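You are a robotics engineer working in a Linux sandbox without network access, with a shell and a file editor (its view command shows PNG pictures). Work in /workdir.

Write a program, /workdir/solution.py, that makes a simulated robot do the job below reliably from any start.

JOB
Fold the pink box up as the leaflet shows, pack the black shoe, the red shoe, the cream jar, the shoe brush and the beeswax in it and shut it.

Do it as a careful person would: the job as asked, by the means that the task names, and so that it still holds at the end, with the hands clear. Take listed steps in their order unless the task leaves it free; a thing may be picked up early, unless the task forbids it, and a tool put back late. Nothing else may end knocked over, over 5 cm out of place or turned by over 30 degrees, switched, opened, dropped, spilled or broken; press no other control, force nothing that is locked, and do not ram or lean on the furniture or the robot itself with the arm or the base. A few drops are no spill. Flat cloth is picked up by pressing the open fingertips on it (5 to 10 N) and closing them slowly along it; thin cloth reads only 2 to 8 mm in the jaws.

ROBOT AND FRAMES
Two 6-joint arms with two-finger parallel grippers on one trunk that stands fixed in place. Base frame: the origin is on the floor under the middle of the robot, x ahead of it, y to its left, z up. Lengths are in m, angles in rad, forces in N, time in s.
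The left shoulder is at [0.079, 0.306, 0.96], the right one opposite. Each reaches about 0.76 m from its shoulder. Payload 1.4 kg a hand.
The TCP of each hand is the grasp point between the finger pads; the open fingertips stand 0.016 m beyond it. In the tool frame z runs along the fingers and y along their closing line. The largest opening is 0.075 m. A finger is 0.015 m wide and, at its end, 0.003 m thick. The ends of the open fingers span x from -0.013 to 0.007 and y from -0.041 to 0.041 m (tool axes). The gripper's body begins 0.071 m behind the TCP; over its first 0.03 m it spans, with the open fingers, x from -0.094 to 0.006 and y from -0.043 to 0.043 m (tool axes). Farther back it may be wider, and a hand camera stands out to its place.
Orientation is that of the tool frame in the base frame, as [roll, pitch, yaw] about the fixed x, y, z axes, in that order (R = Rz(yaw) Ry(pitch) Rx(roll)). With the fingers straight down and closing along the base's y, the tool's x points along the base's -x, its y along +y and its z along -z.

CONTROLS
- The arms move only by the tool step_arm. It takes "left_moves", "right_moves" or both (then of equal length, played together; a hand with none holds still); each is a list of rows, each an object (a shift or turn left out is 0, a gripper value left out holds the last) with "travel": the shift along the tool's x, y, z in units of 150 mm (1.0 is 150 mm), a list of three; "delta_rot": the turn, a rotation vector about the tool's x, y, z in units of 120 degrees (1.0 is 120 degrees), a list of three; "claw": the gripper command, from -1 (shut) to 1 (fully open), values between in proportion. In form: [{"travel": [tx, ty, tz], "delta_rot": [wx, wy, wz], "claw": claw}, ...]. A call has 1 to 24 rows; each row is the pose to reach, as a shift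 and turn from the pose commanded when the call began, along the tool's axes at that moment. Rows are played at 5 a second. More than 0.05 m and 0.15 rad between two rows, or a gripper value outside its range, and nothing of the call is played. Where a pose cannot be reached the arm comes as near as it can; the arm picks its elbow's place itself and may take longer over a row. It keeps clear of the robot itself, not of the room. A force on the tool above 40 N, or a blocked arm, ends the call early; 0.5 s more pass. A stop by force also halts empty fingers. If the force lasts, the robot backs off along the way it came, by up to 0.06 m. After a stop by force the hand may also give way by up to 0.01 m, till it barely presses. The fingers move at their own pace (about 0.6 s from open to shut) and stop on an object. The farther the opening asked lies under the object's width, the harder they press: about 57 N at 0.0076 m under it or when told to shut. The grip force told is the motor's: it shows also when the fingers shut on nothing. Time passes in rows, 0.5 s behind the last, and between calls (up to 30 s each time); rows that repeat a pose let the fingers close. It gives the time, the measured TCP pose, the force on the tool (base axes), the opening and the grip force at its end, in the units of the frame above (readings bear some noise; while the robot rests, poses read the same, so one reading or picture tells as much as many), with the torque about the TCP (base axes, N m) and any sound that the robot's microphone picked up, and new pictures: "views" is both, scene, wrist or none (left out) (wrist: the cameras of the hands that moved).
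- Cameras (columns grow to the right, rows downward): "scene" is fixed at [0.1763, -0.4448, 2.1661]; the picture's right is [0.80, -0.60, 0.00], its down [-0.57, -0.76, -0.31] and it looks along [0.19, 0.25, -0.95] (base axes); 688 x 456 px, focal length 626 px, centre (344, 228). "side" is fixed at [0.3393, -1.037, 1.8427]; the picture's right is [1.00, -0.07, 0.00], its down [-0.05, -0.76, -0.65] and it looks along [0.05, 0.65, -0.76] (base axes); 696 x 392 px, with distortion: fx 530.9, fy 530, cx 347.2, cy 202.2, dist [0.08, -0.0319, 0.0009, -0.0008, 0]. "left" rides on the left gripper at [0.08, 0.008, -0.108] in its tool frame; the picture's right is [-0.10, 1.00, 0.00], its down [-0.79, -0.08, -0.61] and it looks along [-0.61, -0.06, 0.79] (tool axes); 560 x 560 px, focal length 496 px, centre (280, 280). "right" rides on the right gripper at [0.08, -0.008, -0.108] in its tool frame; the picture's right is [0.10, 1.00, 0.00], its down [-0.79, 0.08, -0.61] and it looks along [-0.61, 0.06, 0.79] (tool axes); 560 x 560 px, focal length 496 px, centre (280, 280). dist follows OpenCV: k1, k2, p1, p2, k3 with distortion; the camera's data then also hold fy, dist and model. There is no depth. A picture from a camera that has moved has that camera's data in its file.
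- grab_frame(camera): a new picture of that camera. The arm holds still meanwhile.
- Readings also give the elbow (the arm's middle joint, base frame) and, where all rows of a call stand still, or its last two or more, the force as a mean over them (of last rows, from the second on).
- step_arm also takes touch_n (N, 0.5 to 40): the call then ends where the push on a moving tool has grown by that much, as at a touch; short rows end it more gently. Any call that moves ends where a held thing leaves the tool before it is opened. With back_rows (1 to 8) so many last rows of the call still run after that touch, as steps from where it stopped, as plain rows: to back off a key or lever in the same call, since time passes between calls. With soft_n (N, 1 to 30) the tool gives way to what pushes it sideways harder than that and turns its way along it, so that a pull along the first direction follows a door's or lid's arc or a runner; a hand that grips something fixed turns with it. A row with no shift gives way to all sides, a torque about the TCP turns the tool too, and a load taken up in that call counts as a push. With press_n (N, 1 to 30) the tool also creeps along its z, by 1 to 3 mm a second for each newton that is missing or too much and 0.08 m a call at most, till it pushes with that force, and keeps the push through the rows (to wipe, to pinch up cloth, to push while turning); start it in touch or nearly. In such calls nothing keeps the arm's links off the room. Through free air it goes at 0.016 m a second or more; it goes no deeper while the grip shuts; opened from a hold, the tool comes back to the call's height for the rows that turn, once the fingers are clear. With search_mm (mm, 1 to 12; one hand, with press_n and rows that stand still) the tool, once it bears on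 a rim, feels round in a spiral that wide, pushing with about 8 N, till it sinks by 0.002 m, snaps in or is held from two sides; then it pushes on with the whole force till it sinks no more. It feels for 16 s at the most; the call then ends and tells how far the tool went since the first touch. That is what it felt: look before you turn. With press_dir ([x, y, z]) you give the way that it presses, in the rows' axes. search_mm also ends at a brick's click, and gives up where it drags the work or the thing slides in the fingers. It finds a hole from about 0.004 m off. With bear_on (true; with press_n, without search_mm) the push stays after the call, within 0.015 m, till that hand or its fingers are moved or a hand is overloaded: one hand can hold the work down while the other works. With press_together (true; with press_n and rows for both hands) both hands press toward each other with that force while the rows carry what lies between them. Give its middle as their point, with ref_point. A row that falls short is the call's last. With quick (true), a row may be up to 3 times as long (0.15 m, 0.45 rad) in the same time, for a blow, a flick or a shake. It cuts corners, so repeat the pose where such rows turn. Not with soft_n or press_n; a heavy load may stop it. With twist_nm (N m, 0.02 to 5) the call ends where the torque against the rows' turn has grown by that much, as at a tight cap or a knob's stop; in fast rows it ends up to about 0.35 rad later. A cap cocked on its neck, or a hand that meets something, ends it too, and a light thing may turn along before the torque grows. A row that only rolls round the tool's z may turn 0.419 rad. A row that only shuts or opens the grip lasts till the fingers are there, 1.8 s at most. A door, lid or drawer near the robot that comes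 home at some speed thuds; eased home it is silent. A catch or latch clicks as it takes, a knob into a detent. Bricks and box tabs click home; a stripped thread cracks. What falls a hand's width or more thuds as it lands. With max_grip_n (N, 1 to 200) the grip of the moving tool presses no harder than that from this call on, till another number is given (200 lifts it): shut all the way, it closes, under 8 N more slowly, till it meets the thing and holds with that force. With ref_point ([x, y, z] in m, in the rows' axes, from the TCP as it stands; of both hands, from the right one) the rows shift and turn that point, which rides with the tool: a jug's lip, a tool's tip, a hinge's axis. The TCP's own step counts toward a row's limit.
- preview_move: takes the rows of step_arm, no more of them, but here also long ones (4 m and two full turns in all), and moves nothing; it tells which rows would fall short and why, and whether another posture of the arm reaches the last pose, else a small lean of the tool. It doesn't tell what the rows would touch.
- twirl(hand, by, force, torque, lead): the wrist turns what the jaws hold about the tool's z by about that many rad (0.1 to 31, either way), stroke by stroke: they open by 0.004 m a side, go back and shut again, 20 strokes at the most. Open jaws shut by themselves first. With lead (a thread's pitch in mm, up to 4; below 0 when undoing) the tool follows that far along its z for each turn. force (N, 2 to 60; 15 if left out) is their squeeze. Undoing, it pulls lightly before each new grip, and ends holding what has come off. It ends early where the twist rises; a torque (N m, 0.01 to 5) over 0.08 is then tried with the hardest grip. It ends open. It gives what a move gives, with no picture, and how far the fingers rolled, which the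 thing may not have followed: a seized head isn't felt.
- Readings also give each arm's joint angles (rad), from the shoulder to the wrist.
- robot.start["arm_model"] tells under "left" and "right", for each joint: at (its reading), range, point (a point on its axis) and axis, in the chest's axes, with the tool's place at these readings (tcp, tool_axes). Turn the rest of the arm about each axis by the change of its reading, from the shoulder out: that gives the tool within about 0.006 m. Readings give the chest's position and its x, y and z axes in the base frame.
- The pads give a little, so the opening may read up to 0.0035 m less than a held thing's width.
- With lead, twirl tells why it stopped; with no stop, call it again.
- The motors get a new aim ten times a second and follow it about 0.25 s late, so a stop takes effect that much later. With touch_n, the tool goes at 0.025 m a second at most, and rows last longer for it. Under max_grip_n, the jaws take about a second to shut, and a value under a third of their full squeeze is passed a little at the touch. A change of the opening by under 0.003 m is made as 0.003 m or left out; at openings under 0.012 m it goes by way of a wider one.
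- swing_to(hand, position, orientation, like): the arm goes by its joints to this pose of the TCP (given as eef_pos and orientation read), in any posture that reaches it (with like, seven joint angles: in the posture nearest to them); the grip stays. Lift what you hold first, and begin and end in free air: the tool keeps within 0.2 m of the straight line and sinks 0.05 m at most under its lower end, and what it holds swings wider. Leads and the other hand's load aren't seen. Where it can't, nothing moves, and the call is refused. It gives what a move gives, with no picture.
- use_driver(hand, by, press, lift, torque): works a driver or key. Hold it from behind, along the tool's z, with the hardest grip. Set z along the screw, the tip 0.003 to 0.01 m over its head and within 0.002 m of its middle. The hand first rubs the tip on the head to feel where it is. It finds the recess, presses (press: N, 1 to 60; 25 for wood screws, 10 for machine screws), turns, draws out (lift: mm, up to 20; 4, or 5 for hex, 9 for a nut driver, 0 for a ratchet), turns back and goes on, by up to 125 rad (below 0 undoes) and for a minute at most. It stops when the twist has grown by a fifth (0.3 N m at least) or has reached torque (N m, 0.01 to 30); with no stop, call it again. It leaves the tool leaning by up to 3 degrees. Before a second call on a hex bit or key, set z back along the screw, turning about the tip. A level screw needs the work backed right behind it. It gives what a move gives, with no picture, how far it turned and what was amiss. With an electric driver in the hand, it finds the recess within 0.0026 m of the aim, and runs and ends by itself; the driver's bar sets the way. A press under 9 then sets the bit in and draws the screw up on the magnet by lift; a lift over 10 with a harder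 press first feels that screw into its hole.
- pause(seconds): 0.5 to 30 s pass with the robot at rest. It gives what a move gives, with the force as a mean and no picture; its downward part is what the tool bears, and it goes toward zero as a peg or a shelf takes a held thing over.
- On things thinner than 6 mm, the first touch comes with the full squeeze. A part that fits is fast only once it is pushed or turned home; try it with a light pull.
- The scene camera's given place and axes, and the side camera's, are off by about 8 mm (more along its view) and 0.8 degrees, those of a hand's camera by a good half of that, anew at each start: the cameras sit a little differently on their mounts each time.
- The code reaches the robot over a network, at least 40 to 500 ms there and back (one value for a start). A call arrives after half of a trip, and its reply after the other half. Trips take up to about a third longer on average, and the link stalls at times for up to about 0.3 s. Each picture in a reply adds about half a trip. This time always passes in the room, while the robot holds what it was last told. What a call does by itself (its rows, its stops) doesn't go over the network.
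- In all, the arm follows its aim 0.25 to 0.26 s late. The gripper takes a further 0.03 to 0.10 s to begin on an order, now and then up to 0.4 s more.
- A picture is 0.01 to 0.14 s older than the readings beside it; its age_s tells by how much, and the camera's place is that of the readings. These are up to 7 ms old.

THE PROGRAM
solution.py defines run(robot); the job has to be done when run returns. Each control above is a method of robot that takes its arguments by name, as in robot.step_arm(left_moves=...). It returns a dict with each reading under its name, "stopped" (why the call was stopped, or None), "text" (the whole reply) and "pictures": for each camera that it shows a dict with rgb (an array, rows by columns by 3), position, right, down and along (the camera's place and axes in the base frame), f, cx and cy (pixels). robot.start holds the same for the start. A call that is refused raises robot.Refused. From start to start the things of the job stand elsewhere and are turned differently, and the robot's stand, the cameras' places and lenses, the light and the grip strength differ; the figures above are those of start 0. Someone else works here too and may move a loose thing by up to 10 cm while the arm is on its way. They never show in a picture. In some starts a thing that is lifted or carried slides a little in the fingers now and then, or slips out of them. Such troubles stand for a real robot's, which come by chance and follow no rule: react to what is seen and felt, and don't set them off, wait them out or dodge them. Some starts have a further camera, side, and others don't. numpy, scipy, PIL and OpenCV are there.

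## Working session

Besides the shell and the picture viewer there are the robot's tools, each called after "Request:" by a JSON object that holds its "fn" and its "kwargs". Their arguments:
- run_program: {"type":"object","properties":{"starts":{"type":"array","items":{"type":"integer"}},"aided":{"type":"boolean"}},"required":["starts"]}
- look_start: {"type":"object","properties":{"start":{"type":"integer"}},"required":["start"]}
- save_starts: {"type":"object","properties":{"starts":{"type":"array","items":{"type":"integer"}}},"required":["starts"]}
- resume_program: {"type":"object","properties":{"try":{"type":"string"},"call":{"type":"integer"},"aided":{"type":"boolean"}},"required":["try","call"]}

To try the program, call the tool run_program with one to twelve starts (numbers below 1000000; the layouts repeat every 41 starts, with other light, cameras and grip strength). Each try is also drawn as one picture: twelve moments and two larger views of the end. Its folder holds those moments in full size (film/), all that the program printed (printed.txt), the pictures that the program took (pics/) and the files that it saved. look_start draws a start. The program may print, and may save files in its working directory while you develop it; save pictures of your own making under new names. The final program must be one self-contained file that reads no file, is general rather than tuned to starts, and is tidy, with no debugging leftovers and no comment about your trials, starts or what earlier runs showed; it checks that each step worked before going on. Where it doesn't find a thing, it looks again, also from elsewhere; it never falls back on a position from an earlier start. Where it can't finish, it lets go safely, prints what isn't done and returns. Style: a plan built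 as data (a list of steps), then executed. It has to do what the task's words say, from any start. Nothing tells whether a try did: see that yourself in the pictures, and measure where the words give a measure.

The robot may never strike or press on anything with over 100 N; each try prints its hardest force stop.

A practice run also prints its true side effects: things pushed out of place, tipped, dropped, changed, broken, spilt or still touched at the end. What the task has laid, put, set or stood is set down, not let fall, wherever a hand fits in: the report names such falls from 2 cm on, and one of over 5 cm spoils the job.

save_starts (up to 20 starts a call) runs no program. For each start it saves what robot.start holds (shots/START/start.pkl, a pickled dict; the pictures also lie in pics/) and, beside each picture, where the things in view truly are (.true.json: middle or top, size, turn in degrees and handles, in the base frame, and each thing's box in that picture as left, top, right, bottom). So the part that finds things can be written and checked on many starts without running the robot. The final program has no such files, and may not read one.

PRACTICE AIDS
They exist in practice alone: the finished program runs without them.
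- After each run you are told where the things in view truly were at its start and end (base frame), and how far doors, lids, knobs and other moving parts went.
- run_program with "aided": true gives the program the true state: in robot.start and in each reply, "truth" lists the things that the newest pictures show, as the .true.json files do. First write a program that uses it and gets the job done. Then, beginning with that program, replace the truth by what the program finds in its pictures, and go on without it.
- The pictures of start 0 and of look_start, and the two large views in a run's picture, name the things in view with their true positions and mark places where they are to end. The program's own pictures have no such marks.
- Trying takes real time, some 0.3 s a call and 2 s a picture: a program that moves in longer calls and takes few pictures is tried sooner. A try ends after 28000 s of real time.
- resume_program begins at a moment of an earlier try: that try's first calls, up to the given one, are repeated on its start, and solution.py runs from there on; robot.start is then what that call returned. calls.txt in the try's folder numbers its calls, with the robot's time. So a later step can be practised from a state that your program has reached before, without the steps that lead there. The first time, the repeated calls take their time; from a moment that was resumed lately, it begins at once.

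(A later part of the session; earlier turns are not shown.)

```bash
cd /workdir && cat > t_tmp.py <<'EOF'
from ed import *
sub('f_plan.py', '''        opened, shut = (Pose(shift(z=8) @ on_top, gap) for gap in (self.at(0).gap, 0.0))
        return [opened, shut, shut, Pose(on_top), *[Pose(on_top, 0.0, (0, 0, -11))] * 3, shut, opened, opened]
''', '''        opened, shut = (Pose(shift(z=8) @ on_top, gap) for gap in (self.at(0).gap, 0.0))
        pressing = Pose(on_top, 0.0, (0, 0, -19))
        if self.arm.cell.inside_table(pressing.point()) < 15 or own_room(self.arm, pressing) < 1:
            return []
        return [opened, shut, shut, Pose(on_top), *[pressing] * 3, Pose(on_top), shut, opened, opened]
''')
sub('f_plan.py', "rooms = [room, 100 - length(frames[6][..., 2, :3, 3] - frames[6][..., 1, :3, 3]),\n             (distance_to(ROUND_BEAM, filled[..., ::2, :, :]) - np.maximum(RADII, 8)).min((-1, -2)),\n",
    "rooms = [room, 2 * (89 - length(frames[6][..., 2, :3, 3] - frames[6][..., 1, :3, 3])), off_beam(filled),\n")
sub('f_plan.py', '''def sweep(arm, poses''', '''def off_beam(filled):
    return (distance_to(ROUND_BEAM, filled[..., ::2, :, :]) - np.maximum(RADII, 8)).min((-1, -2))


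def sweep(arm, poses''')
sub('f_plan.py', '''def between(these, those):''', '''def own_room(arm, pose):
    """The room that the robot's own build leaves an arm at a pose."""
    return sweep(arm, stack([pose]), NOTHING)[0][0]


def between(these, those):''')
sub('f_plan.py', '''    def open_to(self, arm, box, obstacles, spare=-3):
        """The ways that an arm can go when the box is at a place, as (way, room, balls) and the best first."""
        poses = self.poses.moved(box)
        index = np.flatnonzero(slack(solve(arm.hand, poses.tool)).min(1) > -3)
        off_beam = 2.5 * distance_to(BEAM, apply(box, self.body[::2])).min(initial=ENOUGH) - 5 if len(index) else 0
        if off_beam <= 0:
            return []
        room, filled = sweep(arm, poses[index], obstacles, apply(box, self.tall), spare)
        found = zip(self.ways[index], np.minimum(room.min(1), self.room[index]).clip(max=off_beam), filled)
''', '''    def open_to(self, arm, box, obstacles, spare=-3, folding=False):
        """The ways that an arm can go when the box is at a place, as (way, room, balls) and the best first."""
        poses = self.poses.moved(box)
        index = np.flatnonzero(slack(solve(arm.hand, poses.tool)).min(1) > -3)
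        most = 2.5 * distance_to(BEAM, apply(box, self.body[::2])).min() - 5 if folding and len(index) else ENOUGH
        if most <= 0 or not len(index):
            return []
        room, filled = sweep(arm, poses[index], obstacles, apply(box, self.tall), spare)
        found = zip(self.ways[index], np.minimum(room.min(1), self.room[index]).clip(max=most), filled)
''')
sub('f_plan.py', "work.open_to(arm, box, cell.fixtures):", "work.open_to(arm, box, cell.fixtures, folding=True):")
sub('f_plan.py', "help.open_to(other, box, cell.fixtures) if", "help.open_to(other, box, cell.fixtures, folding=True) if")

sub('g_fold.py', '''    travel(way.arm, Pose(way.outline()[0].tool, OPEN))
''', '''    start = way.outline()[0]
    travel(way.arm, Pose(start.tool, OPEN) if own_room(way.arm, Pose(start.tool, OPEN)) > 0 else start)
''')
sub('g_fold.py', '''        for crease in lineage(name):
            cell.world.set_angle(crease, grip.rest[crease], 5)
''', '''        for crease in lineage(name):
            cell.world.set_angle(crease, grip.rest[crease], 0.05 if crease == "lid" else 5)
''')
sub('g_fold.py', '''cell.world.set_angle("lid", 1, 2)''', '''cell.world.set_angle("lid", 0.5, 0.05)''')
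between('g_fold.py', '''    for grip in (15, 13, 21, 14, 23, 13, 25, 14, 23, 12, 27, 14, 25, 16):''', '''def roll_front(cell''', '''    for grip in (15, 13, 21, 14, 23, 13, 25, 12):
        with contextlib.suppress(Stuck):
            if arm.gap() > 10:
                arm.move(*[roll.astride(0, 10)] * 6, *[roll.astride(0, 5, 22)] * 4, step=4, max_grip_n=200)
                show("pinched", roll)
            if cell.clicks < wanted:
                arm.move(*[roll.astride(0, 10)] * 2, *[roll.astride(20, 13)] * 4, step=4)
                arm.move(*[roll.astride(0, 13)] * 8, step=4, max_grip_n=grip)
                arm.move(*[roll.astride(0, 5, max(22, grip + 3))] * 4, step=4)
                show(("pushed", grip, arm.reading("grasp_force")), roll)
        if cell.clicks >= wanted:
            break
    arm.move(roll.astride(0, 6), step=4, max_grip_n=200)


def tamp_front(cell, roll, wanted):
    """Let go of the doubled wall and press it home from above. Tells whether it has stayed doubled."""
    arm, middle, doubled = roll.arm, roll.place()[0], cell.clicks >= wanted
    arm.move(*[roll.astride(28, 8)] * 4, roll.astride(28, 54), step=8)
    for x in middle - np.array([1.5, 4, -1]):
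        above, on_top, pressing = (roll.tip(x, z, (0, -force), 0, 0) for z, force in ((54, 0), (44, 0), (44, 23)))
        arm.move(*[above] * 3)
        arm.settle()
        arm.move(on_top, *[pressing] * 3, step=7)
        show(("tamped", "%.1f" % x), roll)
        stands = roll.place()[1] > 37
        arm.move(on_top, above, step=10)
        doubled |= stands
        if stands and cell.clicks >= wanted:
            break
    arm.move(roll.astride(28, 70))
    show("rel", roll)
    return doubled


''')
sub('g_fold.py', '''def latch_front(cell, roll):
    """Press the inner wall down, pinch it home, and push it down under a light grip till its tabs click."""
    arm, clicks = roll.arm, cell.clicks
''', '''def latch_front(cell, roll, wanted):
    """Press the inner wall down, pinch it home, and push it down under a light grip till its tabs have clicked."""
    arm = roll.arm
''')
sub('g_fold.py', '''        latch_front(cell, roll)
''', '''        both_clicks = cell.clicks + 2
        latch_front(cell, roll, both_clicks)
        latched = tamp_front(cell, roll, both_clicks)
        for crease, home, sprung in ((name, 90, 40), ("wall top", 80, 50), ("inner wall", 100, 65)):
            world.set_angle(crease, *((home, 0.05) if latched else (sprung, 20)))
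        expect(latched, "the inner wall's tabs did not go into their slots")
''')

sub('e_start.py', '''    obstacles, best, ends = arm.cell.obstacles(), (-np.inf, None), np.array([arm.goal.tool, pose.tool])
''', '''    obstacles, best, ends = arm.cell.obstacles(), (-np.inf, None), np.array([arm.goal.tool, pose.tool])
    gap, other = min(arm.goal.gap, pose.gap), arm.cell.arms[OTHER[arm.hand]]
    theirs = sweep(other, stack([other.goal]), NOTHING)[1]
''')
sub('e_start.py', '''        room = room[np.min(length(way[:, None, :3, 3] - ends[:, :3, 3]), 1) > 15].min(initial=ENOUGH)
''', '''        filled, en_route = sweep(arm, stack([Pose(tool, gap) for tool in way]), NOTHING)[1], length(way[:, None, :3, 3] - ends[:, :3, 3]).min(1) > 15
        room = room[en_route].min(initial=ENOUGH) + (np.minimum(off_beam(filled), between(filled, theirs))[en_route].min(initial=10) - 10).clip(-20) / 2
''')
sub('e_start.py', '''        arm.move(Pose(up), step=40)
    try:
        arm.swing(Pose(over, pose.gap))
    except arm.cell.robot.Refused:
        arm.move(*[Pose(tool, pose.gap) for tool in way[3:-3]], step=30, turn=7)
''', '''        arm.move(Pose(up), step=40)
    if gap < arm.goal.gap - 3:
        arm.move(Pose(up, gap))
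    try:
        arm.swing(Pose(over, pose.gap))
    except arm.cell.robot.Refused:
        arm.move(*[Pose(tool, gap) for tool in way[3:-3]], Pose(over, pose.gap), step=30, turn=7)
''')

sub('j_shut.py', "        start = self.behind(self.rest - 10)\n", "        start = self.behind(self.rest - 10).moved(shift(*12 * self.frame[:3, 0]))\n")
sub('j_shut.py', '''expect(arm.push()[2] < -1.8, "the fingers did not hook''', '''expect(arm.push()[2] < -1.8 and length(sweep.miss()) < 25, "the fingers did not hook''')
EOF
python3 t_tmp.py && sed -n 26,60p src/e_start.py && grep -n "travel(" src/*.py && cat ed.py
```

```text
    margins = arm.plan(Pose(tools))[2]
    return tools[np.where(margins > 1.5, abs(draws) + 2 * leans, 1000 - margins).argmin()] if height > 0 else tool


def travel(arm, pose):
    """Go to a pose, high enough for the hand and its load to pass over all that stands on the table."""
    obstacles, best, ends = arm.cell.obstacles(), (-np.inf, None), np.array([arm.goal.tool, pose.tool])
    gap, other = min(arm.goal.gap, pose.gap), arm.cell.arms[OTHER[arm.hand]]
    theirs = sweep(other, stack([other.goal]), NOTHING)[1]
    for level in TABLE + np.array([0, 100, 140, 180, 220, 260, 300]):
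        lifted = np.array([raised(arm, end, level - end[2, 3]) for end in ends])
        if level > TABLE and (arm.plan(Pose(lifted))[2] < np.minimum(arm.plan(Pose(ends))[2], 1)).any():
            continue
        q = solve(arm.hand, np.array([ends[0], *lifted, ends[1]]))
        way = forward(arm.hand, np.concatenate([np.linspace(q[i], q[i + 1], count)[1:] for i, count in enumerate((4, 24, 4))]))
        room = hand_clearance(way, np.full(len(way), OPEN), obstacles)
        if arm.load is not None:
            room = np.minimum(room, cKDTree(obstacles).query(apply(way, arm.load))[0].min(1))
        filled, en_route = sweep(arm, stack([Pose(tool, gap) for tool in way]), NOTHING)[1], length(way[:, None, :3, 3] - ends[:, :3, 3]).min(1) > 15
        room = room[en_route].min(initial=ENOUGH) + (np.minimum(off_beam(filled), between(filled, theirs))[en_route].min(initial=10) - 10).clip(-20) / 2
        best = max(best, (room, lifted, way), key=lambda option: option[0])
        if room >= ENOUGH:
            break
    _, (up, over), way = best
    if arm.load is not None:
        return arm.move(*map(Pose, way), step=30, turn=7, holding=True)
    if up[2, 3] > ends[0, 2, 3]:
        arm.move(Pose(up), step=40)
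    if gap < arm.goal.gap - 3:
        arm.move(Pose(up, gap))
    try:
        arm.swing(Pose(over, pose.gap))
    except arm.cell.robot.Refused:
        arm.move(*[Pose(tool, gap) for tool in way[3:-3]], Pose(over, pose.gap), step=30, turn=7)
    if over[2, 3] > ends[1, 2, 3]:
src/e_start.py:30:def travel(arm, pose):
src/e_start.py:74:            travel(arm, Pose(tool, OPEN))
src/e_start.py:139:    travel(arm, poses[np.where(room > 5, costs, np.inf).argmin()])
src/e_start.py:218:            travel(arm, pose)
src/g_fold.py:30:    travel(way.arm, Pose(start.tool, OPEN) if own_room(way.arm, Pose(start.tool, OPEN)) > 0 else start)
src/g_fold.py:32:        travel(hold.arm, hold.at(60))
src/h_pack.py:99:    travel(arm, pick.at(HOVER, pick.gap))
src/h_pack.py:118:    travel(arm, place.at(50, 0.0))
src/h_pack.py:252:    travel(way.arm, high)
src/i_move.py:104:        travel(press.arm, press.at(boxes[0], 60))
src/j_shut.py:202:            travel(horn.arm, horn.outline()[0])
def sub(path, old, new, count=1):
    p='/workdir/src/'+path if not path.startswith('/') else path; s=open(p).read()
    assert s.count(old)>=1, (path, old[:60])
    assert count!=1 or s.count(old)==1, ('many', path, old[:60])
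    open(p,'w').write(s.replace(old,new))
def between(path, a, b, new):
    p='/workdir/src/'+path; s=open(p).read(); i=s.index(a); j=s.index(b,i+1) if b else len(s)
    open(p,'w').write(s[:i]+new+s[j:])
```

```bash
cd /workdir && cat > t_tmp.py <<'EOF'
from ed import *
between('e_start.py', 'def travel(arm, pose):', '    _, (up, over), way = best', '''def room_along(arm, way, gap, obstacles):
    """The room that the hand and its load have between a way's ends, less a toll if the arm comes near the robot itself."""
    other, en_route = arm.cell.arms[OTHER[arm.hand]], length(way[:, None, :3, 3] - way[[0, -1], :3, 3]).min(1) > 15
    room = hand_clearance(way, np.full(len(way), OPEN), obstacles)
    if arm.load is not None:
        room = np.minimum(room, cKDTree(obstacles).query(apply(way, arm.load))[0].min(1))
    mine, theirs = sweep(arm, stack([Pose(tool, gap) for tool in way]), NOTHING)[1], sweep(other, stack([other.goal]), NOTHING)[1]
    off_robot = np.minimum(off_beam(mine), between(mine, theirs))[en_route].min(initial=10)
    return room[en_route].min(initial=ENOUGH) - min(10 - off_robot, 20) / 2


def travel(arm, pose):
    """Go to a pose, high enough for the hand and its load to pass over all that stands on the table."""
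    obstacles, best, ends = arm.cell.obstacles(), (-np.inf, None), np.array([arm.goal.tool, pose.tool])
    gap = min(arm.goal.gap, pose.gap)
    for level in TABLE + np.array([0, 100, 140, 180, 220, 260, 300]):
        lifted = np.array([raised(arm, end, level - end[2, 3]) for end in ends])
        if level > TABLE and (arm.plan(Pose(lifted))[2] < np.minimum(arm.plan(Pose(ends))[2], 1)).any():
            continue
        q = solve(arm.hand, np.array([ends[0], *lifted, ends[1]]))
        way = forward(arm.hand, np.concatenate([np.linspace(q[i], q[i + 1], count)[1:] for i, count in enumerate((4, 24, 4))]))
        room = room_along(arm, np.r_[ends[:1], way], gap, obstacles)
        best = max(best, (room, lifted, way), key=lambda option: option[0])
        if room >= ENOUGH:
            break
''')
EOF
python3 t_tmp.py && ./mk.sh empty.py && time python3 dryrun.py 0 37 && cat alldry.sh
```

```text
0 Traceback (most recent call last):
  File "/workdir/dryrun.p | calls 26 cpu 1 legs 0 aside 0 setbacks 0 long 0 scores
37 Traceback (most recent call last):
  File "/workdir/dryrun.p | calls 32 cpu 1 legs 0 aside 0 setbacks 0 long 0 scores
#!/bin/bash
cd /workdir; export OMP_NUM_THREADS=1
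seq ${1:-0} ${2:-40} | xargs -P2 -I{} sh -c 'timeout 150 python3 dryrun.py {} || echo {} TIMEOUT' > v/alldry.txt
sort -n v/alldry.txt | sed 's/The box is folded, packed and shut./ok/' | cut -c1-150
real	0m2.741s
user	0m2.702s
sys	0m0.153s
```

```bash
cd /workdir && tail -25 v/dry_0.txt
```

```text
  File "/tmp/dry_src.py", line 2829, in finish
    advance(cell, [step for step in steps if not step.done(cell)])
    ~~~~~~~^^^^^^^^^^^^^^^^^^^^^^^^^^^^^^^^^^^^^^^^^^^^^^^^^^^^^^^
  File "/tmp/dry_src.py", line 2911, in _deveasiest
    checkpoint(cell, '%04d' % DEV.calls); return _easiest(cell, steps)
                                                 ~~~~~~~~^^^^^^^^^^^^^
  File "/tmp/dry_src.py", line 2795, in easiest_first
    score, ways, step = best_here()
                        ~~~~~~~~~^^
  File "/tmp/dry_src.py", line 2791, in best_here
    options = [(*planner(cell.world.box(), 0.0), step) for step, planner in planners.items() if step.ready(cell)]
                 ~~~~~~~^^^^^^^^^^^^^^^^^^^^^^^
  File "/tmp/dry_src.py", line 1454, in arrange
    its_score, its_ways = pair_up(arm, box, work, help, best[0])
                          ~~~~~~~^^^^^^^^^^^^^^^^^^^^^^^^^^^^^^^
  File "/tmp/dry_src.py", line 1429, in pair_up
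    for way, room, filled in work.open_to(arm, box, cell.fixtures, folding=True):
                             ~~~~~~~~~~~~^^^^^^^^^^^^^^^^^^^^^^^^^^^^^^^^^^^^^^^
  File "/tmp/dry_src.py", line 1417, in open_to
    most = 2.5 * distance_to(BEAM, apply(box, self.body[::2])).min() - 5 if folding and len(index) else ENOUGH
                 ~~~~~~~~~~~~~~~~~~~~~~~~~~~~~~~~~~~~~~~~~~~~~~~~~^^
    return umr_minimum(a, axis, None, out, keepdims, initial, where)
ValueError: zero-size array to reduction operation minimum which has no identity
```

```bash
cd /workdir && python3 - <<'EOF'
from ed import *
sub('f_plan.py', "apply(box, self.body[::2])).min() - 5", "apply(box, self.body[::2])).min(initial=ENOUGH) - 5")
EOF
./mk.sh empty.py && time (seq 0 1 | xargs -P2 -I{} sh -c 'OMP_NUM_THREADS=1 python3 dryrun.py {}') && grep -n "tamped\|rel " v/dry_0.txt | head; cat dryrun.py | head -80
```

```text
0 The box is folded, packed and shut. | calls 493 cpu 26 legs 10 aside 3 setbacks 0 long 0 scores 21 17 14 14 22 20 19 16 17 22 13 13 18 22 15 15 15 12 17 18
1 The box is folded, packed and shut. | calls 454 cpu 29 legs 7 aside 5 setbacks 0 long 0 scores 22 20 14 14 22 19 19 16 13 22 13 13 18 22 15 13 12 15 9 18
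# python3 dryrun.py N [N...]: the whole plan against an ideal robot, with the surroundings seen in saved start N
import json, pickle, sys, time, os, traceback
src = ''.join(open('/workdir/src/' + f).read() for f in sorted(os.listdir('/workdir/src')) if f.endswith('.py')) + open('/workdir/dev.py').read()
open('/tmp/dry_src.py', 'w').write(src); exec(compile(src, '/tmp/dry_src.py', 'exec'))
verbose = os.environ.get('V')
class R:
    class Refused(Exception): pass
_rp = Arm.read_pose
Arm.read_pose = lambda s: forward(s.hand, s.plan(s.goal)[0]) if hasattr(s, 'trim') else _rp(s)
Arm.gap = lambda s: max(s.goal.gap, 2) if hasattr(s, 'trim') else 75
Arm.push = lambda s: s.goal.force
Arm.resume0 = Arm.resume
def _res(s):
    if not hasattr(s, 'trim'): s.resume0()
Arm.resume = _res
def fake(s, name, **a):
    DEV.calls += 1; s.clicks += 2 * (a.get('max_grip_n') == 15)
    for k in ('left_moves', 'right_moves'):
        last = np.eye(4)
        for m in a.get(k, []):
            p = nudge(np.r_[np.array(m['travel'])*150, np.array(m['delta_rot'])*120]); d = inverse(last) @ p; last = p
            if not (np.linalg.norm(d[:3,3]) < 50 and np.linalg.norm(turn_of(d)) < 8.59): LOG.append('ROW TOO LONG %s %s %s' % (d[:3,3], turn_of(d), [f.name for f in traceback.extract_stack()[-6:-1]]))
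    return dict(stopped=None, text='')
Cell.call = fake
LOG = []
def print(*a):
    if not str(a[0]).startswith((' ', 'CHECK')): LOG.append(' '.join(map(str, a)))
def truth_world(cell, n):
    T = {t['name']: t for t in json.load(open(f'/workdir/shots/{n}/pics/000_scene.true.json'))['things']}
    cell.near_edge, cell.left_edge, leaf, _ = pickle.load(open('/workdir/v/layouts.pkl', 'rb'))[int(n) if int(n) != 37 else 1]
    b = T['pink box inside']; cell.world.state[:3] = b['top'][0] * 1000, b['top'][1] * 1000, b['yaw']
    lasts = [(cell.near_edge + x, cell.left_edge + y) for x in (135, 280) for y in (-902, -990, -1075)]
    cell.fixtures = np.concatenate([apply(box_at(*leaf), LEAFLET)] + [apply(box_at(*l, 0), grid(range(-40, 41, 10), range(-24, 25, 8), (2, 28, 55))) for l in (lasts[:3] + lasts[4:])])
    for k in THINGS:
        t = T[k]; cell.things[k] = box_at(*(np.array(t['centre'][:2]) * 1000), t['yaw'] + (0 if t['size'][0] >= t['size'][1] else 90))
    cell.look = lambda c: None
def survey(cell, surroundings=False):
    if not len(cell.fixtures):
        truth_world(cell, R.n)
        LOG.append('near %.0f left %.0f box %s %s' % (cell.near_edge, cell.left_edge, cell.world.state[:3], {n[:3]: np.round(place_of(p)).astype(int).tolist() for n, p in cell.things.items()}))
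    park(cell); take_stock(cell)
def calibrate(cell, hand):
    for p in calibration_views(cell, hand, 14)[:7]: travel(cell.arms[hand], p)
    cell.arms[hand].calibrated = True
check_box = show = checkpoint = see_lid = lambda *a: None
Sweep.feel_lid0 = Sweep.feel_lid
Sweep.feel_lid = lambda s, lean=45: (s.feel_lid0()[0] - 0.1 * length(s.arm.push()), s.feel_lid0()[1])
_shut = shut_lid
def _s(cell, *a):
    _shut(cell, *a); cell.world.set_angle('lid', 90, 1); cell.world.set_angle('back wall', 90, 1)
PLAN[-1][2][0].act = _s
find_box = lambda *a: None
World.card_share = lambda *a: 1
look_for = lambda cell, view, name, expected: expected
def expect(c, t):
    if not c and any(k in t for k in ('no place', 'no way', 'cannot')): raise Stuck(t)
_withdraw = withdraw
def withdraw(cell):
    e = sys.exc_info()[2]
    if e: LOG.append('      at ' + ' '.join('%s:%d' % (f.name, f.lineno) for f in traceback.extract_tb(e)[2:]))
    for a in cell.arms.values(): a.load = None
    _withdraw(cell)
for n in sys.argv[1:] if __name__ == '__main__' else ():
    R.n = n; R.start = pickle.load(open(f'/workdir/shots/{n}/start.pkl', 'rb')); LOG.clear(); DEV.calls = DEV.stage = 0
    t = time.time()
    try: run(R())
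    except Exception: LOG.append(traceback.format_exc())
    open(f'/workdir/v/dry_{n}.txt', 'w').write('\n'.join(LOG) + '\n')
    if verbose: _print('\n'.join(LOG))
    sc = [int(l.split('score ')[1].split()[0]) for l in LOG if l.startswith('== DO')]
    _print(n, LOG[-1][:60].strip(), '| calls', DEV.calls, 'cpu %.0f' % (time.time()-t), 'legs', sum('== leg' in l for l in LOG), 'aside', sum('== aside' in l for l in LOG), 'setbacks', sum('Setback' in l for l in LOG), 'long', sum('TOO LONG' in l for l in LOG), 'scores', *sc, flush=True)
real	0m28.911s
user	0m53.661s
sys	0m0.863s
```

```bash
cd /workdir && rm -rf old/src19 && cp -r src old/src19 && (nohup ./alldry.sh > v/alldry_out.txt 2>&1 &)
```

```text
(no output)
```

Request:
{"fn": "run_program", "kwargs": {"starts": [314,325,324,287,330,332,333,334,335,336,337,338], "aided": true}}

```text
start 314: the program ran to its end; ended at 1446 s after 888 calls; force stops 0; side effects: none; picture: runs/113_start314/film.png
truly, at the start (base frame, m): pink box middle [0.433, -0.149, 0.741], turned 2.0 degrees; black shoe middle [0.547, 0.253, 0.755], turned -51.0 degrees; pink box inside top [0.433, -0.147, 0.743], turned 2.0 degrees; red shoe middle [0.388, 0.252, 0.755], turned -85.0 degrees; cream jar middle [0.398, -0.382, 0.755], turned -114.0 degrees; shoe brush middle [0.559, -0.38, 0.753], turned -95.0 degrees; beeswax middle [0.304, -0.345, 0.751], turned -36.0 degrees; pink box left lid wing middle [0.294, 0.023, 0.741], turned to 0.0 degrees (shut 90.0, open 0.0); pink box inner wall middle [0.438, -0.286, 0.741], turned to 0.0 degrees (shut 90.0, open 0.0); pink box wall top middle [0.438, -0.262, 0.741], turned to -0.0 degrees (shut 90.0, open 0.0); pink box left back ear middle [0.288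, -0.066, 0.741], turned to 0.0 degrees (shut 90.0, open 0.0); pink box front wall middle [0.437, -0.239, 0.741], turned to -0.0 degrees (shut 90.0, open 0.0); pink box left front ear middle [0.295, -0.246, 0.741], turned to 0.0 degrees (shut 90.0, open 0.0); pink box lid middle [0.426, 0.025, 0.741], turned to -0.0 degrees (shut 90.0, open 0.0); pink box left side middle [0.291, -0.155, 0.741], turned to 0.0 degrees (shut 90.0, open 0.0); orange last forepart middle [0.376, -0.495, 0.767], turned -90.0 degrees
truly, at the end (base frame, m): pink box middle [0.407, 0.104, 0.741], turned 30.0 degrees; black shoe middle [0.464, 0.108, 0.758], turned 120.0 degrees; pink box inside top [0.407, 0.105, 0.743], turned 30.0 degrees; red shoe middle [0.429, 0.154, 0.758], turned 118.0 degrees; cream jar middle [0.345, 0.044, 0.758], turned 135.0 degrees; shoe brush middle [0.329, 0.102, 0.756], turned 119.0 degrees; beeswax middle [0.39, 0.069, 0.754], turned -46.0 degrees; red last forepart middle [0.377, -0.58, 0.767], turned -90.0 degrees; orange last forepart middle [0.376, -0.495, 0.767], turned -90.0 degrees; green last forepart middle [0.376, -0.665, 0.767], turned -90.0 degrees; yellow last forepart middle [0.521, -0.58, 0.767], turned -90.0 degrees; blue last forepart middle [0.521, -0.665, 0.767], turned -90.0 degrees
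truly, parts that move: pink box left lid wing turns from 90 (shut) to 0 (open) degrees: 0 at the start, 0 to 148.6 on the way, 87.3 at the end; pink box inner wall turns from 90 (shut) to 0 (open) degrees: 0 at the start, 0 to 110.9 on the way, 98.3 at the end; pink box wall top turns from 90 (shut) to 0 (open) degrees: -0 at the start, -0.3 to 98.6 on the way, 80.6 at the end; pink box left back ear turns from 90 (shut) to 0 (open) degrees: 0 at the start, -40.7 to 151.9 on the way, 89.3 at the end; pink box front wall turns from 90 (shut) to 0 (open) degrees: -0 at the start, -0.1 to 91.2 on the way, 89.4 at the end; pink box left front ear turns from 90 (shut) to 0 (open) degrees: 0 at the start, -40.1 to 153.1 on the way, 89.5 at the end; pink box lid turns from 90 (shut) to 0 (open) degrees: -0 at the start, -2.9 to 95.8 on the way, 95.8 at the end; pink box left side turns from 90 (shut) to 0 (open) degrees: 0 at the start, 0 to 150.9 on the way, 88.8 at the end
Setback: the red shoe is not between the jaws
The box is folded, packed and shut.

start 325: the program ran to its end; ended at 1781 s after 1156 calls; force stops 0; side effects: none; picture: runs/113_start325/film.png
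truly, at the start (base frame, m): pink box middle [0.474, -0.204, 0.741], turned 1.0 degrees; black shoe middle [0.521, 0.165, 0.755], turned -112.0 degrees; pink box inside top [0.474, -0.202, 0.743], turned 1.0 degrees; red shoe middle [0.581, 0.286, 0.755], turned -69.0 degrees; cream jar middle [0.384, -0.468, 0.755], turned -64.0 degrees; shoe brush middle [0.69, -0.385, 0.753], turned -152.0 degrees; beeswax middle [0.567, -0.405, 0.751], turned -172.0 degrees; pink box left side middle [0.332, -0.205, 0.741], turned to 0.0 degrees (shut 90.0, open 0.0); pink box left front ear middle [0.333, -0.297, 0.741], turned to 0.0 degrees (shut 90.0, open 0.0); pink box left back ear middle [0.331, -0.116, 0.741], turned to 0.0 degrees (shut 90.0, open 0.0); pink box front wall middle [0.475, -0.293, 0.741], turned to -0.0 degrees (shut 90.0, open 0.0); pink box wall top middle [0.475, -0.317, 0.741], turned to -0.0 degrees (shut 90.0, open 0.0); pink box inner wall middle [0.475, -0.34, 0.741], turned to 0.0 degrees (shut 90.0, open 0.0); pink box back wall middle [0.473, -0.114, 0.741], turned to -0.0 degrees (shut 90.0, open 0.0); pink box left lid wing middle [0.339, -0.028, 0.741], turned to 0.0 degrees (shut 90.0, open 0.0); pink box lid middle [0.472, -0.029, 0.741], turned to -0.0 degrees (shut 90.0, open 0.0)
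truly, at the end (base frame, m): pink box middle [0.485, -0.001, 0.741], turned 149.0 degrees; black shoe middle [0.458, 0.043, 0.758], turned -121.0 degrees; pink box inside top [0.484, -0.002, 0.743], turned 149.0 degrees; red shoe middle [0.429, -0.006, 0.758], turned -121.0 degrees; cream jar middle [0.568, -0.027, 0.758], turned -100.0 degrees; shoe brush middle [0.731, -0.369, 0.753], turned 38.0 degrees; beeswax middle [0.527, 0.002, 0.754], turned -119.0 degrees; orange last forepart middle [0.426, -0.595, 0.767], turned -90.0 degrees; red last forepart middle [0.427, -0.68, 0.767], turned -90.0 degrees; green last forepart middle [0.426, -0.765, 0.767], turned -90.0 degrees; pink box lid flap middle [0.376, -0.184, 0.844], turned to 66.8 degrees (shut 90.0, open 0.0); yellow last forepart middle [0.571, -0.68, 0.767], turned -90.0 degrees
truly, parts that move: pink box left side turns from 90 (shut) to 0 (open) degrees: 0 at the start, 0 to 147.3 on the way, 88.7 at the end; pink box left front ear turns from 90 (shut) to 0 (open) degrees: 0 at the start, -27.5 to 153.2 on the way, 89.5 at the end; pink box left back ear turns from 90 (shut) to 0 (open) degrees: 0 at the start, -27.9 to 152.8 on the way, 89 at the end; pink box front wall turns from 90 (shut) to 0 (open) degrees: -0 at the start, -1 to 91.2 on the way, 89.4 at the end; pink box wall top turns from 90 (shut) to 0 (open) degrees: -0 at the start, -0.2 to 97.6 on the way, 78.7 at the end; pink box inner wall turns from 90 (shut) to 0 (open) degrees: 0 at the start, 0 to 109.3 on the way, 100.1 at the end; pink box back wall turns from 90 (shut) to 0 (open) degrees: -0 at the start, -1.8 to 87.6 on the way, 31.1 at the end; pink box left lid wing turns from 90 (shut) to 0 (open) degrees: 0 at the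 start, 0 to 148.6 on the way, 86.8 at the end
Setback: the left arm's calibration did not come out
Setback: there is no place to put the black shoe aside
Setback: there is no place to put the black shoe aside
Setback: the shoe brush did not come down to its place
Setback: a move was stopped (stopped in row 5 (right hand): the held thing left the tool; the commanded pose is now the measured one)
Setback: the shoe brush is not where it was
Setback: the shoe brush is not where it was
Setback: the shoe brush is not where it was
Setback: the shoe brush is not where it was
Setback: the shoe brush is not where it was
Setback: the shoe brush is not where it was
Setback: the shoe brush is not where it was
Setback: the shoe brush is not where it was
Setback: the shoe brush is not where it was
Setback: the shoe brush is not where it was
Setback: the shoe brush is not where it was
Not done: pack the things; shut the lid

start 324: the program ran to its end; ended at 2041 s after 1170 calls; force stops 0; side effects: none; picture: runs/113_start324/film.png
truly, at the start (base frame, m): pink box middle [0.335, -0.161, 0.741], turned 8.0 degrees; black shoe middle [0.361, 0.24, 0.755], turned -62.0 degrees; pink box inside top [0.335, -0.16, 0.743], turned 8.0 degrees; red shoe middle [0.19, 0.173, 0.755], turned 6.0 degrees; cream jar middle [0.437, -0.371, 0.755], turned -124.0 degrees; shoe brush middle [0.439, -0.516, 0.753], turned -83.0 degrees; beeswax middle [0.238, -0.409, 0.751], turned -137.0 degrees; pink box inner wall middle [0.353, -0.297, 0.741], turned to 0.0 degrees (shut 90.0, open 0.0); pink box wall top middle [0.35, -0.274, 0.741], turned to -0.0 degrees (shut 90.0, open 0.0); pink box lid middle [0.312, 0.011, 0.741], turned to -0.0 degrees (shut 90.0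, open 0.0); pink box back wall middle [0.323, -0.072, 0.741], turned to -0.0 degrees (shut 90.0, open 0.0); pink box front wall middle [0.347, -0.25, 0.741], turned to -0.0 degrees (shut 90.0, open 0.0); pink box left lid wing middle [0.18, -0.004, 0.741], turned to 0.0 degrees (shut 90.0, open 0.0); pink box left back ear middle [0.182, -0.092, 0.741], turned to 0.0 degrees (shut 90.0, open 0.0); pink box lid flap middle [0.301, 0.091, 0.741], turned to 0.0 degrees (shut 90.0, open 0.0); pink box left front ear middle [0.206, -0.271, 0.741], turned to 0.0 degrees (shut 90.0, open 0.0)
truly, at the end (base frame, m): pink box middle [0.303, -0.003, 0.741], turned 0.0 degrees; black shoe middle [0.351, -0.031, 0.758], turned -91.0 degrees; pink box inside top [0.303, -0.001, 0.743], turned 0.0 degrees; red shoe middle [0.35, 0.03, 0.758], turned 92.0 degrees; cream jar middle [0.217, -0.024, 0.758], turned -124.0 degrees; shoe brush middle [0.242, 0.038, 0.756], turned -90.0 degrees; beeswax middle [0.266, -0.025, 0.754], turned -85.0 degrees; orange last forepart middle [0.276, -0.545, 0.767], turned -90.0 degrees; red last forepart middle [0.277, -0.63, 0.767], turned -90.0 degrees; green last forepart middle [0.276, -0.715, 0.767], turned -90.0 degrees; yellow last forepart middle [0.421, -0.63, 0.767], turned -90.0 degrees; blue last forepart middle [0.421, -0.715, 0.767], turned -90.0 degrees
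truly, parts that move: pink box inner wall turns from 90 (shut) to 0 (open) degrees: 0 at the start, -0.2 to 107.1 on the way, 93.8 at the end; pink box wall top turns from 90 (shut) to 0 (open) degrees: -0 at the start, -0.1 to 98.3 on the way, 85.2 at the end; pink box lid turns from 90 (shut) to 0 (open) degrees: -0 at the start, -1.3 to 95.9 on the way, 95.8 at the end; pink box back wall turns from 90 (shut) to 0 (open) degrees: -0 at the start, -2.8 to 90.7 on the way, 87.1 at the end; pink box front wall turns from 90 (shut) to 0 (open) degrees: -0 at the start, -1.1 to 91.9 on the way, 89.3 at the end; pink box left lid wing turns from 90 (shut) to 0 (open) degrees: 0 at the start, 0 to 148.9 on the way, 87.4 at the end; pink box left back ear turns from 90 (shut) to 0 (open) degrees: 0 at the start, -44.7 to 148.9 on the way, 89.3 at the end; pink box lid flap turns from 90 (shut) to 0 (open) degrees: 0 at the start, 0 to 115.7 on the way, 83.6 at the end
Setback: an arm cannot follow its way
Setback: the right side slipped off the finger
Setback: a move was stopped (stopped in row 6 (right hand): the arm was blocked (hand on something outside); the commanded pose is now the measured one)
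Setback: a move was stopped (stopped in row 1 (right hand): the arm was blocked (hand on something outside); the commanded pose is now the measured one)
Setback: the right side is not between the jaws
Setback: the right back ear slipped from the jaws
Setback: the box is not where it was
Setback: the box cannot be made out
Setback: the box is not where it was
Setback: the box is not where it was
Setback: a move was stopped (stopped in row 5 (left hand): the held thing left the tool; the commanded pose is now the measured one)
The box is folded, packed and shut.

start 287: the program ran to its end; ended at 1780 s after 1054 calls; force stops 0; side effects: none; picture: runs/113_start287/film.png
truly, at the start (base frame, m): pink box middle [0.485, -0.171, 0.741], turned -10.0 degrees; black shoe middle [0.433, 0.234, 0.755], turned 76.0 degrees; pink box inside top [0.486, -0.169, 0.743], turned -10.0 degrees; red shoe middle [0.579, 0.262, 0.755], turned 170.0 degrees; cream jar middle [0.422, -0.427, 0.755], turned 22.0 degrees; shoe brush middle [0.709, -0.358, 0.753], turned -76.0 degrees; beeswax middle [0.328, -0.376, 0.751], turned -150.0 degrees; pink box left front ear middle [0.33, -0.237, 0.741], turned to 0.0 degrees (shut 90.0, open 0.0); pink box inner wall middle [0.463, -0.306, 0.741], turned to 0.0 degrees (shut 90.0, open 0.0); pink box wall top middle [0.466, -0.283, 0.741], turned to -0.0 degrees (shut 90.0, open 0.0); pink box front wall middle [0.47, -0.259, 0.741], turned to -0.0 degrees (shut 90.0, open 0.0); pink box left side middle [0.345, -0.147, 0.741], turned to 0.0 degrees (shut 90.0, open 0.0); orange last forepart middle [0.426, -0.545, 0.767], turned -90.0 degrees; pink box left back ear middle [0.36, -0.059, 0.741], turned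 to 0.0 degrees (shut 90.0, open 0.0); pink box right front ear middle [0.61, -0.284, 0.741], turned to 0.0 degrees (shut 90.0, open 0.0); red last forepart middle [0.427, -0.63, 0.767], turned -90.0 degrees
truly, at the end (base frame, m): pink box middle [0.436, -0.161, 0.741], turned 143.0 degrees; black shoe middle [0.412, -0.113, 0.758], turned 51.0 degrees; pink box inside top [0.435, -0.163, 0.743], turned 143.0 degrees; red shoe middle [0.383, -0.159, 0.758], turned 54.0 degrees; cream jar middle [0.509, -0.194, 0.758], turned 74.0 degrees; shoe brush middle [0.457, -0.232, 0.756], turned 52.0 degrees; beeswax middle [0.475, -0.165, 0.754], turned -127.0 degrees; orange last forepart middle [0.426, -0.545, 0.767], turned -90.0 degrees; red last forepart middle [0.427, -0.63, 0.767], turned -90.0 degrees; green last forepart middle [0.426, -0.715, 0.767], turned -90.0 degrees; yellow last forepart middle [0.571, -0.63, 0.767], turned -90.0 degrees
truly, parts that move: pink box left front ear turns from 90 (shut) to 0 (open) degrees: 0 at the start, -42.5 to 152.9 on the way, 89.5 at the end; pink box inner wall turns from 90 (shut) to 0 (open) degrees: 0 at the start, 0 to 103.9 on the way, 92.1 at the end; pink box wall top turns from 90 (shut) to 0 (open) degrees: -0 at the start, -0 to 98.3 on the way, 86.9 at the end; pink box front wall turns from 90 (shut) to 0 (open) degrees: -0 at the start, -0 to 91.4 on the way, 89.3 at the end; pink box left side turns from 90 (shut) to 0 (open) degrees: 0 at the start, 0 to 151.4 on the way, 90 at the end; pink box left back ear turns from 90 (shut) to 0 (open) degrees: 0 at the start, -43.1 to 152.6 on the way, 89.3 at the end; pink box right front ear turns from 90 (shut) to 0 (open) degrees: 0 at the start, -40.8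 to 150.8 on the way, 89.5 at the end; pink box left lid wing turns from 90 (shut) to 0 (open) degrees: 0 at the start, -0.1 to 148.5 on the way, 87.4 at the end
Setback: an arm cannot follow its way
Setback: there is no place to put the black shoe aside
Setback: the fingers came down on the shoe brush
The box is folded, packed and shut.

start 330: the program ran to its end; ended at 1652 s after 915 calls; force stops 0; side effects: none; picture: runs/113_start330/film.png
truly, at the start (base frame, m): pink box middle [0.415, -0.175, 0.741], turned 7.0 degrees; black shoe middle [0.505, 0.173, 0.755], turned -90.0 degrees; pink box inside top [0.414, -0.173, 0.743], turned 7.0 degrees; red shoe middle [0.376, 0.261, 0.755], turned -102.0 degrees; cream jar middle [0.502, -0.533, 0.755], turned 102.0 degrees; shoe brush middle [0.508, -0.435, 0.753], turned -108.0 degrees; beeswax middle [0.283, -0.383, 0.751], turned -7.0 degrees; orange last forepart middle [0.376, -0.545, 0.767], turned -90.0 degrees; red last forepart middle [0.377, -0.63, 0.767], turned -90.0 degrees; green last forepart middle [0.376, -0.715, 0.767], turned -90.0 degrees; pink box left front ear middle [0.284, -0.281, 0.741], turned to 0.0 degrees (shut 90.0, open 0.0); pink box lid flap middle [0.386, 0.078, 0.741], turned to 0.0 degrees (shut 90.0, open 0.0); yellow last forepart middle [0.521, -0.63, 0.767], turned -90.0 degrees; pink box inner wall middle [0.43, -0.311, 0.741], turned to 0.0 degrees (shut 90.0, open 0.0); pink box wall top middle [0.428, -0.287, 0.741], turned to -0.0 degrees (shut 90.0, open 0.0); pink box left side middle [0.273, -0.191, 0.741], turned to 0.0 degrees (shut 90.0, open 0.0)
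truly, at the end (base frame, m): pink box middle [0.424, -0.114, 0.741], turned 151.0 degrees; black shoe middle [0.396, -0.071, 0.758], turned -117.0 degrees; pink box inside top [0.423, -0.116, 0.743], turned 151.0 degrees; red shoe middle [0.366, -0.123, 0.758], turned -119.0 degrees; cream jar middle [0.509, -0.135, 0.758], turned -154.0 degrees; shoe brush middle [0.457, -0.178, 0.756], turned -118.0 degrees; beeswax middle [0.457, -0.118, 0.754], turned -121.0 degrees; orange last forepart middle [0.376, -0.545, 0.767], turned -90.0 degrees; red last forepart middle [0.377, -0.63, 0.767], turned -90.0 degrees; green last forepart middle [0.376, -0.715, 0.767], turned -90.0 degrees; yellow last forepart middle [0.521, -0.63, 0.767], turned -90.0 degrees; blue last forepart middle [0.521, -0.715, 0.767], turned -90.0 degrees
truly, parts that move: pink box left front ear turns from 90 (shut) to 0 (open) degrees: 0 at the start, -34.9 to 152.6 on the way, 89.5 at the end; pink box lid flap turns from 90 (shut) to 0 (open) degrees: 0 at the start, 0 to 116.5 on the way, 83.6 at the end; pink box inner wall turns from 90 (shut) to 0 (open) degrees: 0 at the start, 0 to 109.2 on the way, 95.8 at the end; pink box wall top turns from 90 (shut) to 0 (open) degrees: -0 at the start, -0.2 to 98.3 on the way, 83.1 at the end; pink box left side turns from 90 (shut) to 0 (open) degrees: 0 at the start, 0 to 149.6 on the way, 89.2 at the end; pink box left lid wing turns from 90 (shut) to 0 (open) degrees: 0 at the start, -0.3 to 149.5 on the way, 87.5 at the end; pink box lid turns from 90 (shut) to 0 (open) degrees: -0 at the start, -1.2 to 95.9 on the way, 95.9 at the end; pink box left back ear turns from 90 (shut) to 0 (open) degrees: 0 at the start, -35.5 to 151.8 on the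 way, 89.3 at the end
Setback: an arm cannot follow its way
Setback: an arm cannot follow its way
Setback: a move was stopped (stopped in row 4 (left hand): the held thing left the tool; the commanded pose is now the measured one)
Setback: a move was stopped (stopped in row 5 (left hand): the held thing left the tool; the commanded pose is now the measured one)
Setback: the red shoe is not where it was
The box is folded, packed and shut.

start 332: the program ran to its end; ended at 1643 s after 939 calls; force stops 0; side effects: none; picture: runs/113_start332/film.png
truly, at the start (base frame, m): pink box middle [0.318, -0.143, 0.741], turned -171.0 degrees; black shoe middle [0.446, 0.13, 0.755], turned 124.0 degrees; pink box inside top [0.319, -0.145, 0.743], turned -171.0 degrees; red shoe middle [0.406, 0.236, 0.755], turned -104.0 degrees; cream jar middle [0.51, -0.239, 0.755], turned 85.0 degrees; shoe brush middle [0.269, -0.491, 0.753], turned 12.0 degrees; beeswax middle [0.525, -0.425, 0.751], turned 84.0 degrees; pink box back wall middle [0.333, -0.232, 0.741], turned to -0.0 degrees (shut 90.0, open 0.0); pink box inner wall middle [0.297, -0.008, 0.741], turned to 0.0 degrees (shut 90.0, open 0.0); pink box lid middle [0.346, -0.315, 0.741], turned to 0.0 degrees (shut 90.0, open 0.0); pink box wall top middle [0.301, -0.031, 0.741], turned to -0.0 degrees (shut 90.0, open 0.0); pink box front wall middle [0.304, -0.054, 0.741], turned to -0.0 degrees (shut 90.0, open 0.0); pink box lid flap middle [0.358, -0.394, 0.741], turned to 0.0 degrees (shut 90.0, open 0.0); pink box right lid wing middle [0.215, -0.338, 0.741], turned to 0.0 degrees (shut 90.0, open 0.0); pink box right back ear middle [0.192, -0.253, 0.741], turned to 0.0 degrees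 (shut 90.0, open 0.0); pink box left lid wing middle [0.477, -0.297, 0.741], turned to 0.0 degrees (shut 90.0, open 0.0)
truly, at the end (base frame, m): pink box middle [0.312, 0.036, 0.741], turned -180.0 degrees; black shoe middle [0.263, 0.062, 0.758], turned 91.0 degrees; pink box inside top [0.312, 0.034, 0.743], turned -180.0 degrees; red shoe middle [0.27, 0.002, 0.758], turned -91.0 degrees; cream jar middle [0.396, 0.057, 0.758], turned 118.0 degrees; shoe brush middle [0.372, -0.003, 0.756], turned 94.0 degrees; beeswax middle [0.347, 0.055, 0.754], turned -89.0 degrees; orange last forepart middle [0.276, -0.595, 0.767], turned -90.0 degrees; red last forepart middle [0.277, -0.68, 0.767], turned -90.0 degrees; green last forepart middle [0.276, -0.765, 0.767], turned -90.0 degrees; yellow last forepart middle [0.421, -0.68, 0.767], turned -90.0 degrees; blue last forepart middle [0.421, -0.765, 0.767], turned -90.0 degrees
truly, parts that move: pink box back wall turns from 90 (shut) to 0 (open) degrees: -0 at the start, -2.7 to 90.6 on the way, 87.1 at the end; pink box inner wall turns from 90 (shut) to 0 (open) degrees: 0 at the start, -0.1 to 110.4 on the way, 93.8 at the end; pink box lid turns from 90 (shut) to 0 (open) degrees: 0 at the start, -1.3 to 95.9 on the way, 95.9 at the end; pink box wall top turns from 90 (shut) to 0 (open) degrees: -0 at the start, -0.1 to 98.4 on the way, 85.1 at the end; pink box front wall turns from 90 (shut) to 0 (open) degrees: -0 at the start, -3.4 to 91.3 on the way, 89.3 at the end; pink box lid flap turns from 90 (shut) to 0 (open) degrees: 0 at the start, 0 to 116.5 on the way, 83.6 at the end; pink box right lid wing turns from 90 (shut) to 0 (open) degrees: 0 at the start, 0 to 149.2 on the way, 87.4 at the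 end; pink box right back ear turns from 90 (shut) to 0 (open) degrees: 0 at the start, -41.8 to 143.4 on the way, 89.3 at the end
Setback: the cream jar is not where it was
Setback: the left arm cannot reach its place
The box is folded, packed and shut.

start 333: the program ran to its end; ended at 1516 s after 881 calls; force stops 1, the hardest at 40 N; side effects: none; picture: runs/113_start333/film.png
truly, at the start (base frame, m): pink box middle [0.401, -0.195, 0.741], turned -4.0 degrees; black shoe middle [0.306, 0.242, 0.755], turned 152.0 degrees; pink box inside top [0.401, -0.193, 0.743], turned -4.0 degrees; red shoe middle [0.562, 0.193, 0.755], turned 60.0 degrees; cream jar middle [0.313, -0.436, 0.755], turned -3.0 degrees; shoe brush middle [0.404, -0.375, 0.753], turned 107.0 degrees; beeswax middle [0.498, -0.437, 0.751], turned -26.0 degrees; red last forepart middle [0.327, -0.63, 0.767], turned -90.0 degrees; orange last forepart middle [0.326, -0.545, 0.767], turned -90.0 degrees; green last forepart middle [0.326, -0.715, 0.767], turned -90.0 degrees; yellow last forepart middle [0.471, -0.63, 0.767], turned -90.0 degrees; blue last forepart middle [0.471, -0.715, 0.767], turned -90.0 degrees; pink box inner wall middle [0.391, -0.331, 0.741], turned to 0.0 degrees (shut 90.0, open 0.0); pink box left front ear middle [0.253, -0.276, 0.741], turned to 0.0 degrees (shut 90.0, open 0.0); pink box lid flap middle [0.419, 0.059, 0.741], turned to 0.0 degrees (shut 90.0, open 0.0); pink box wall top middle [0.393, -0.308, 0.741], turned to -0.0 degrees (shut 90.0, open 0.0)
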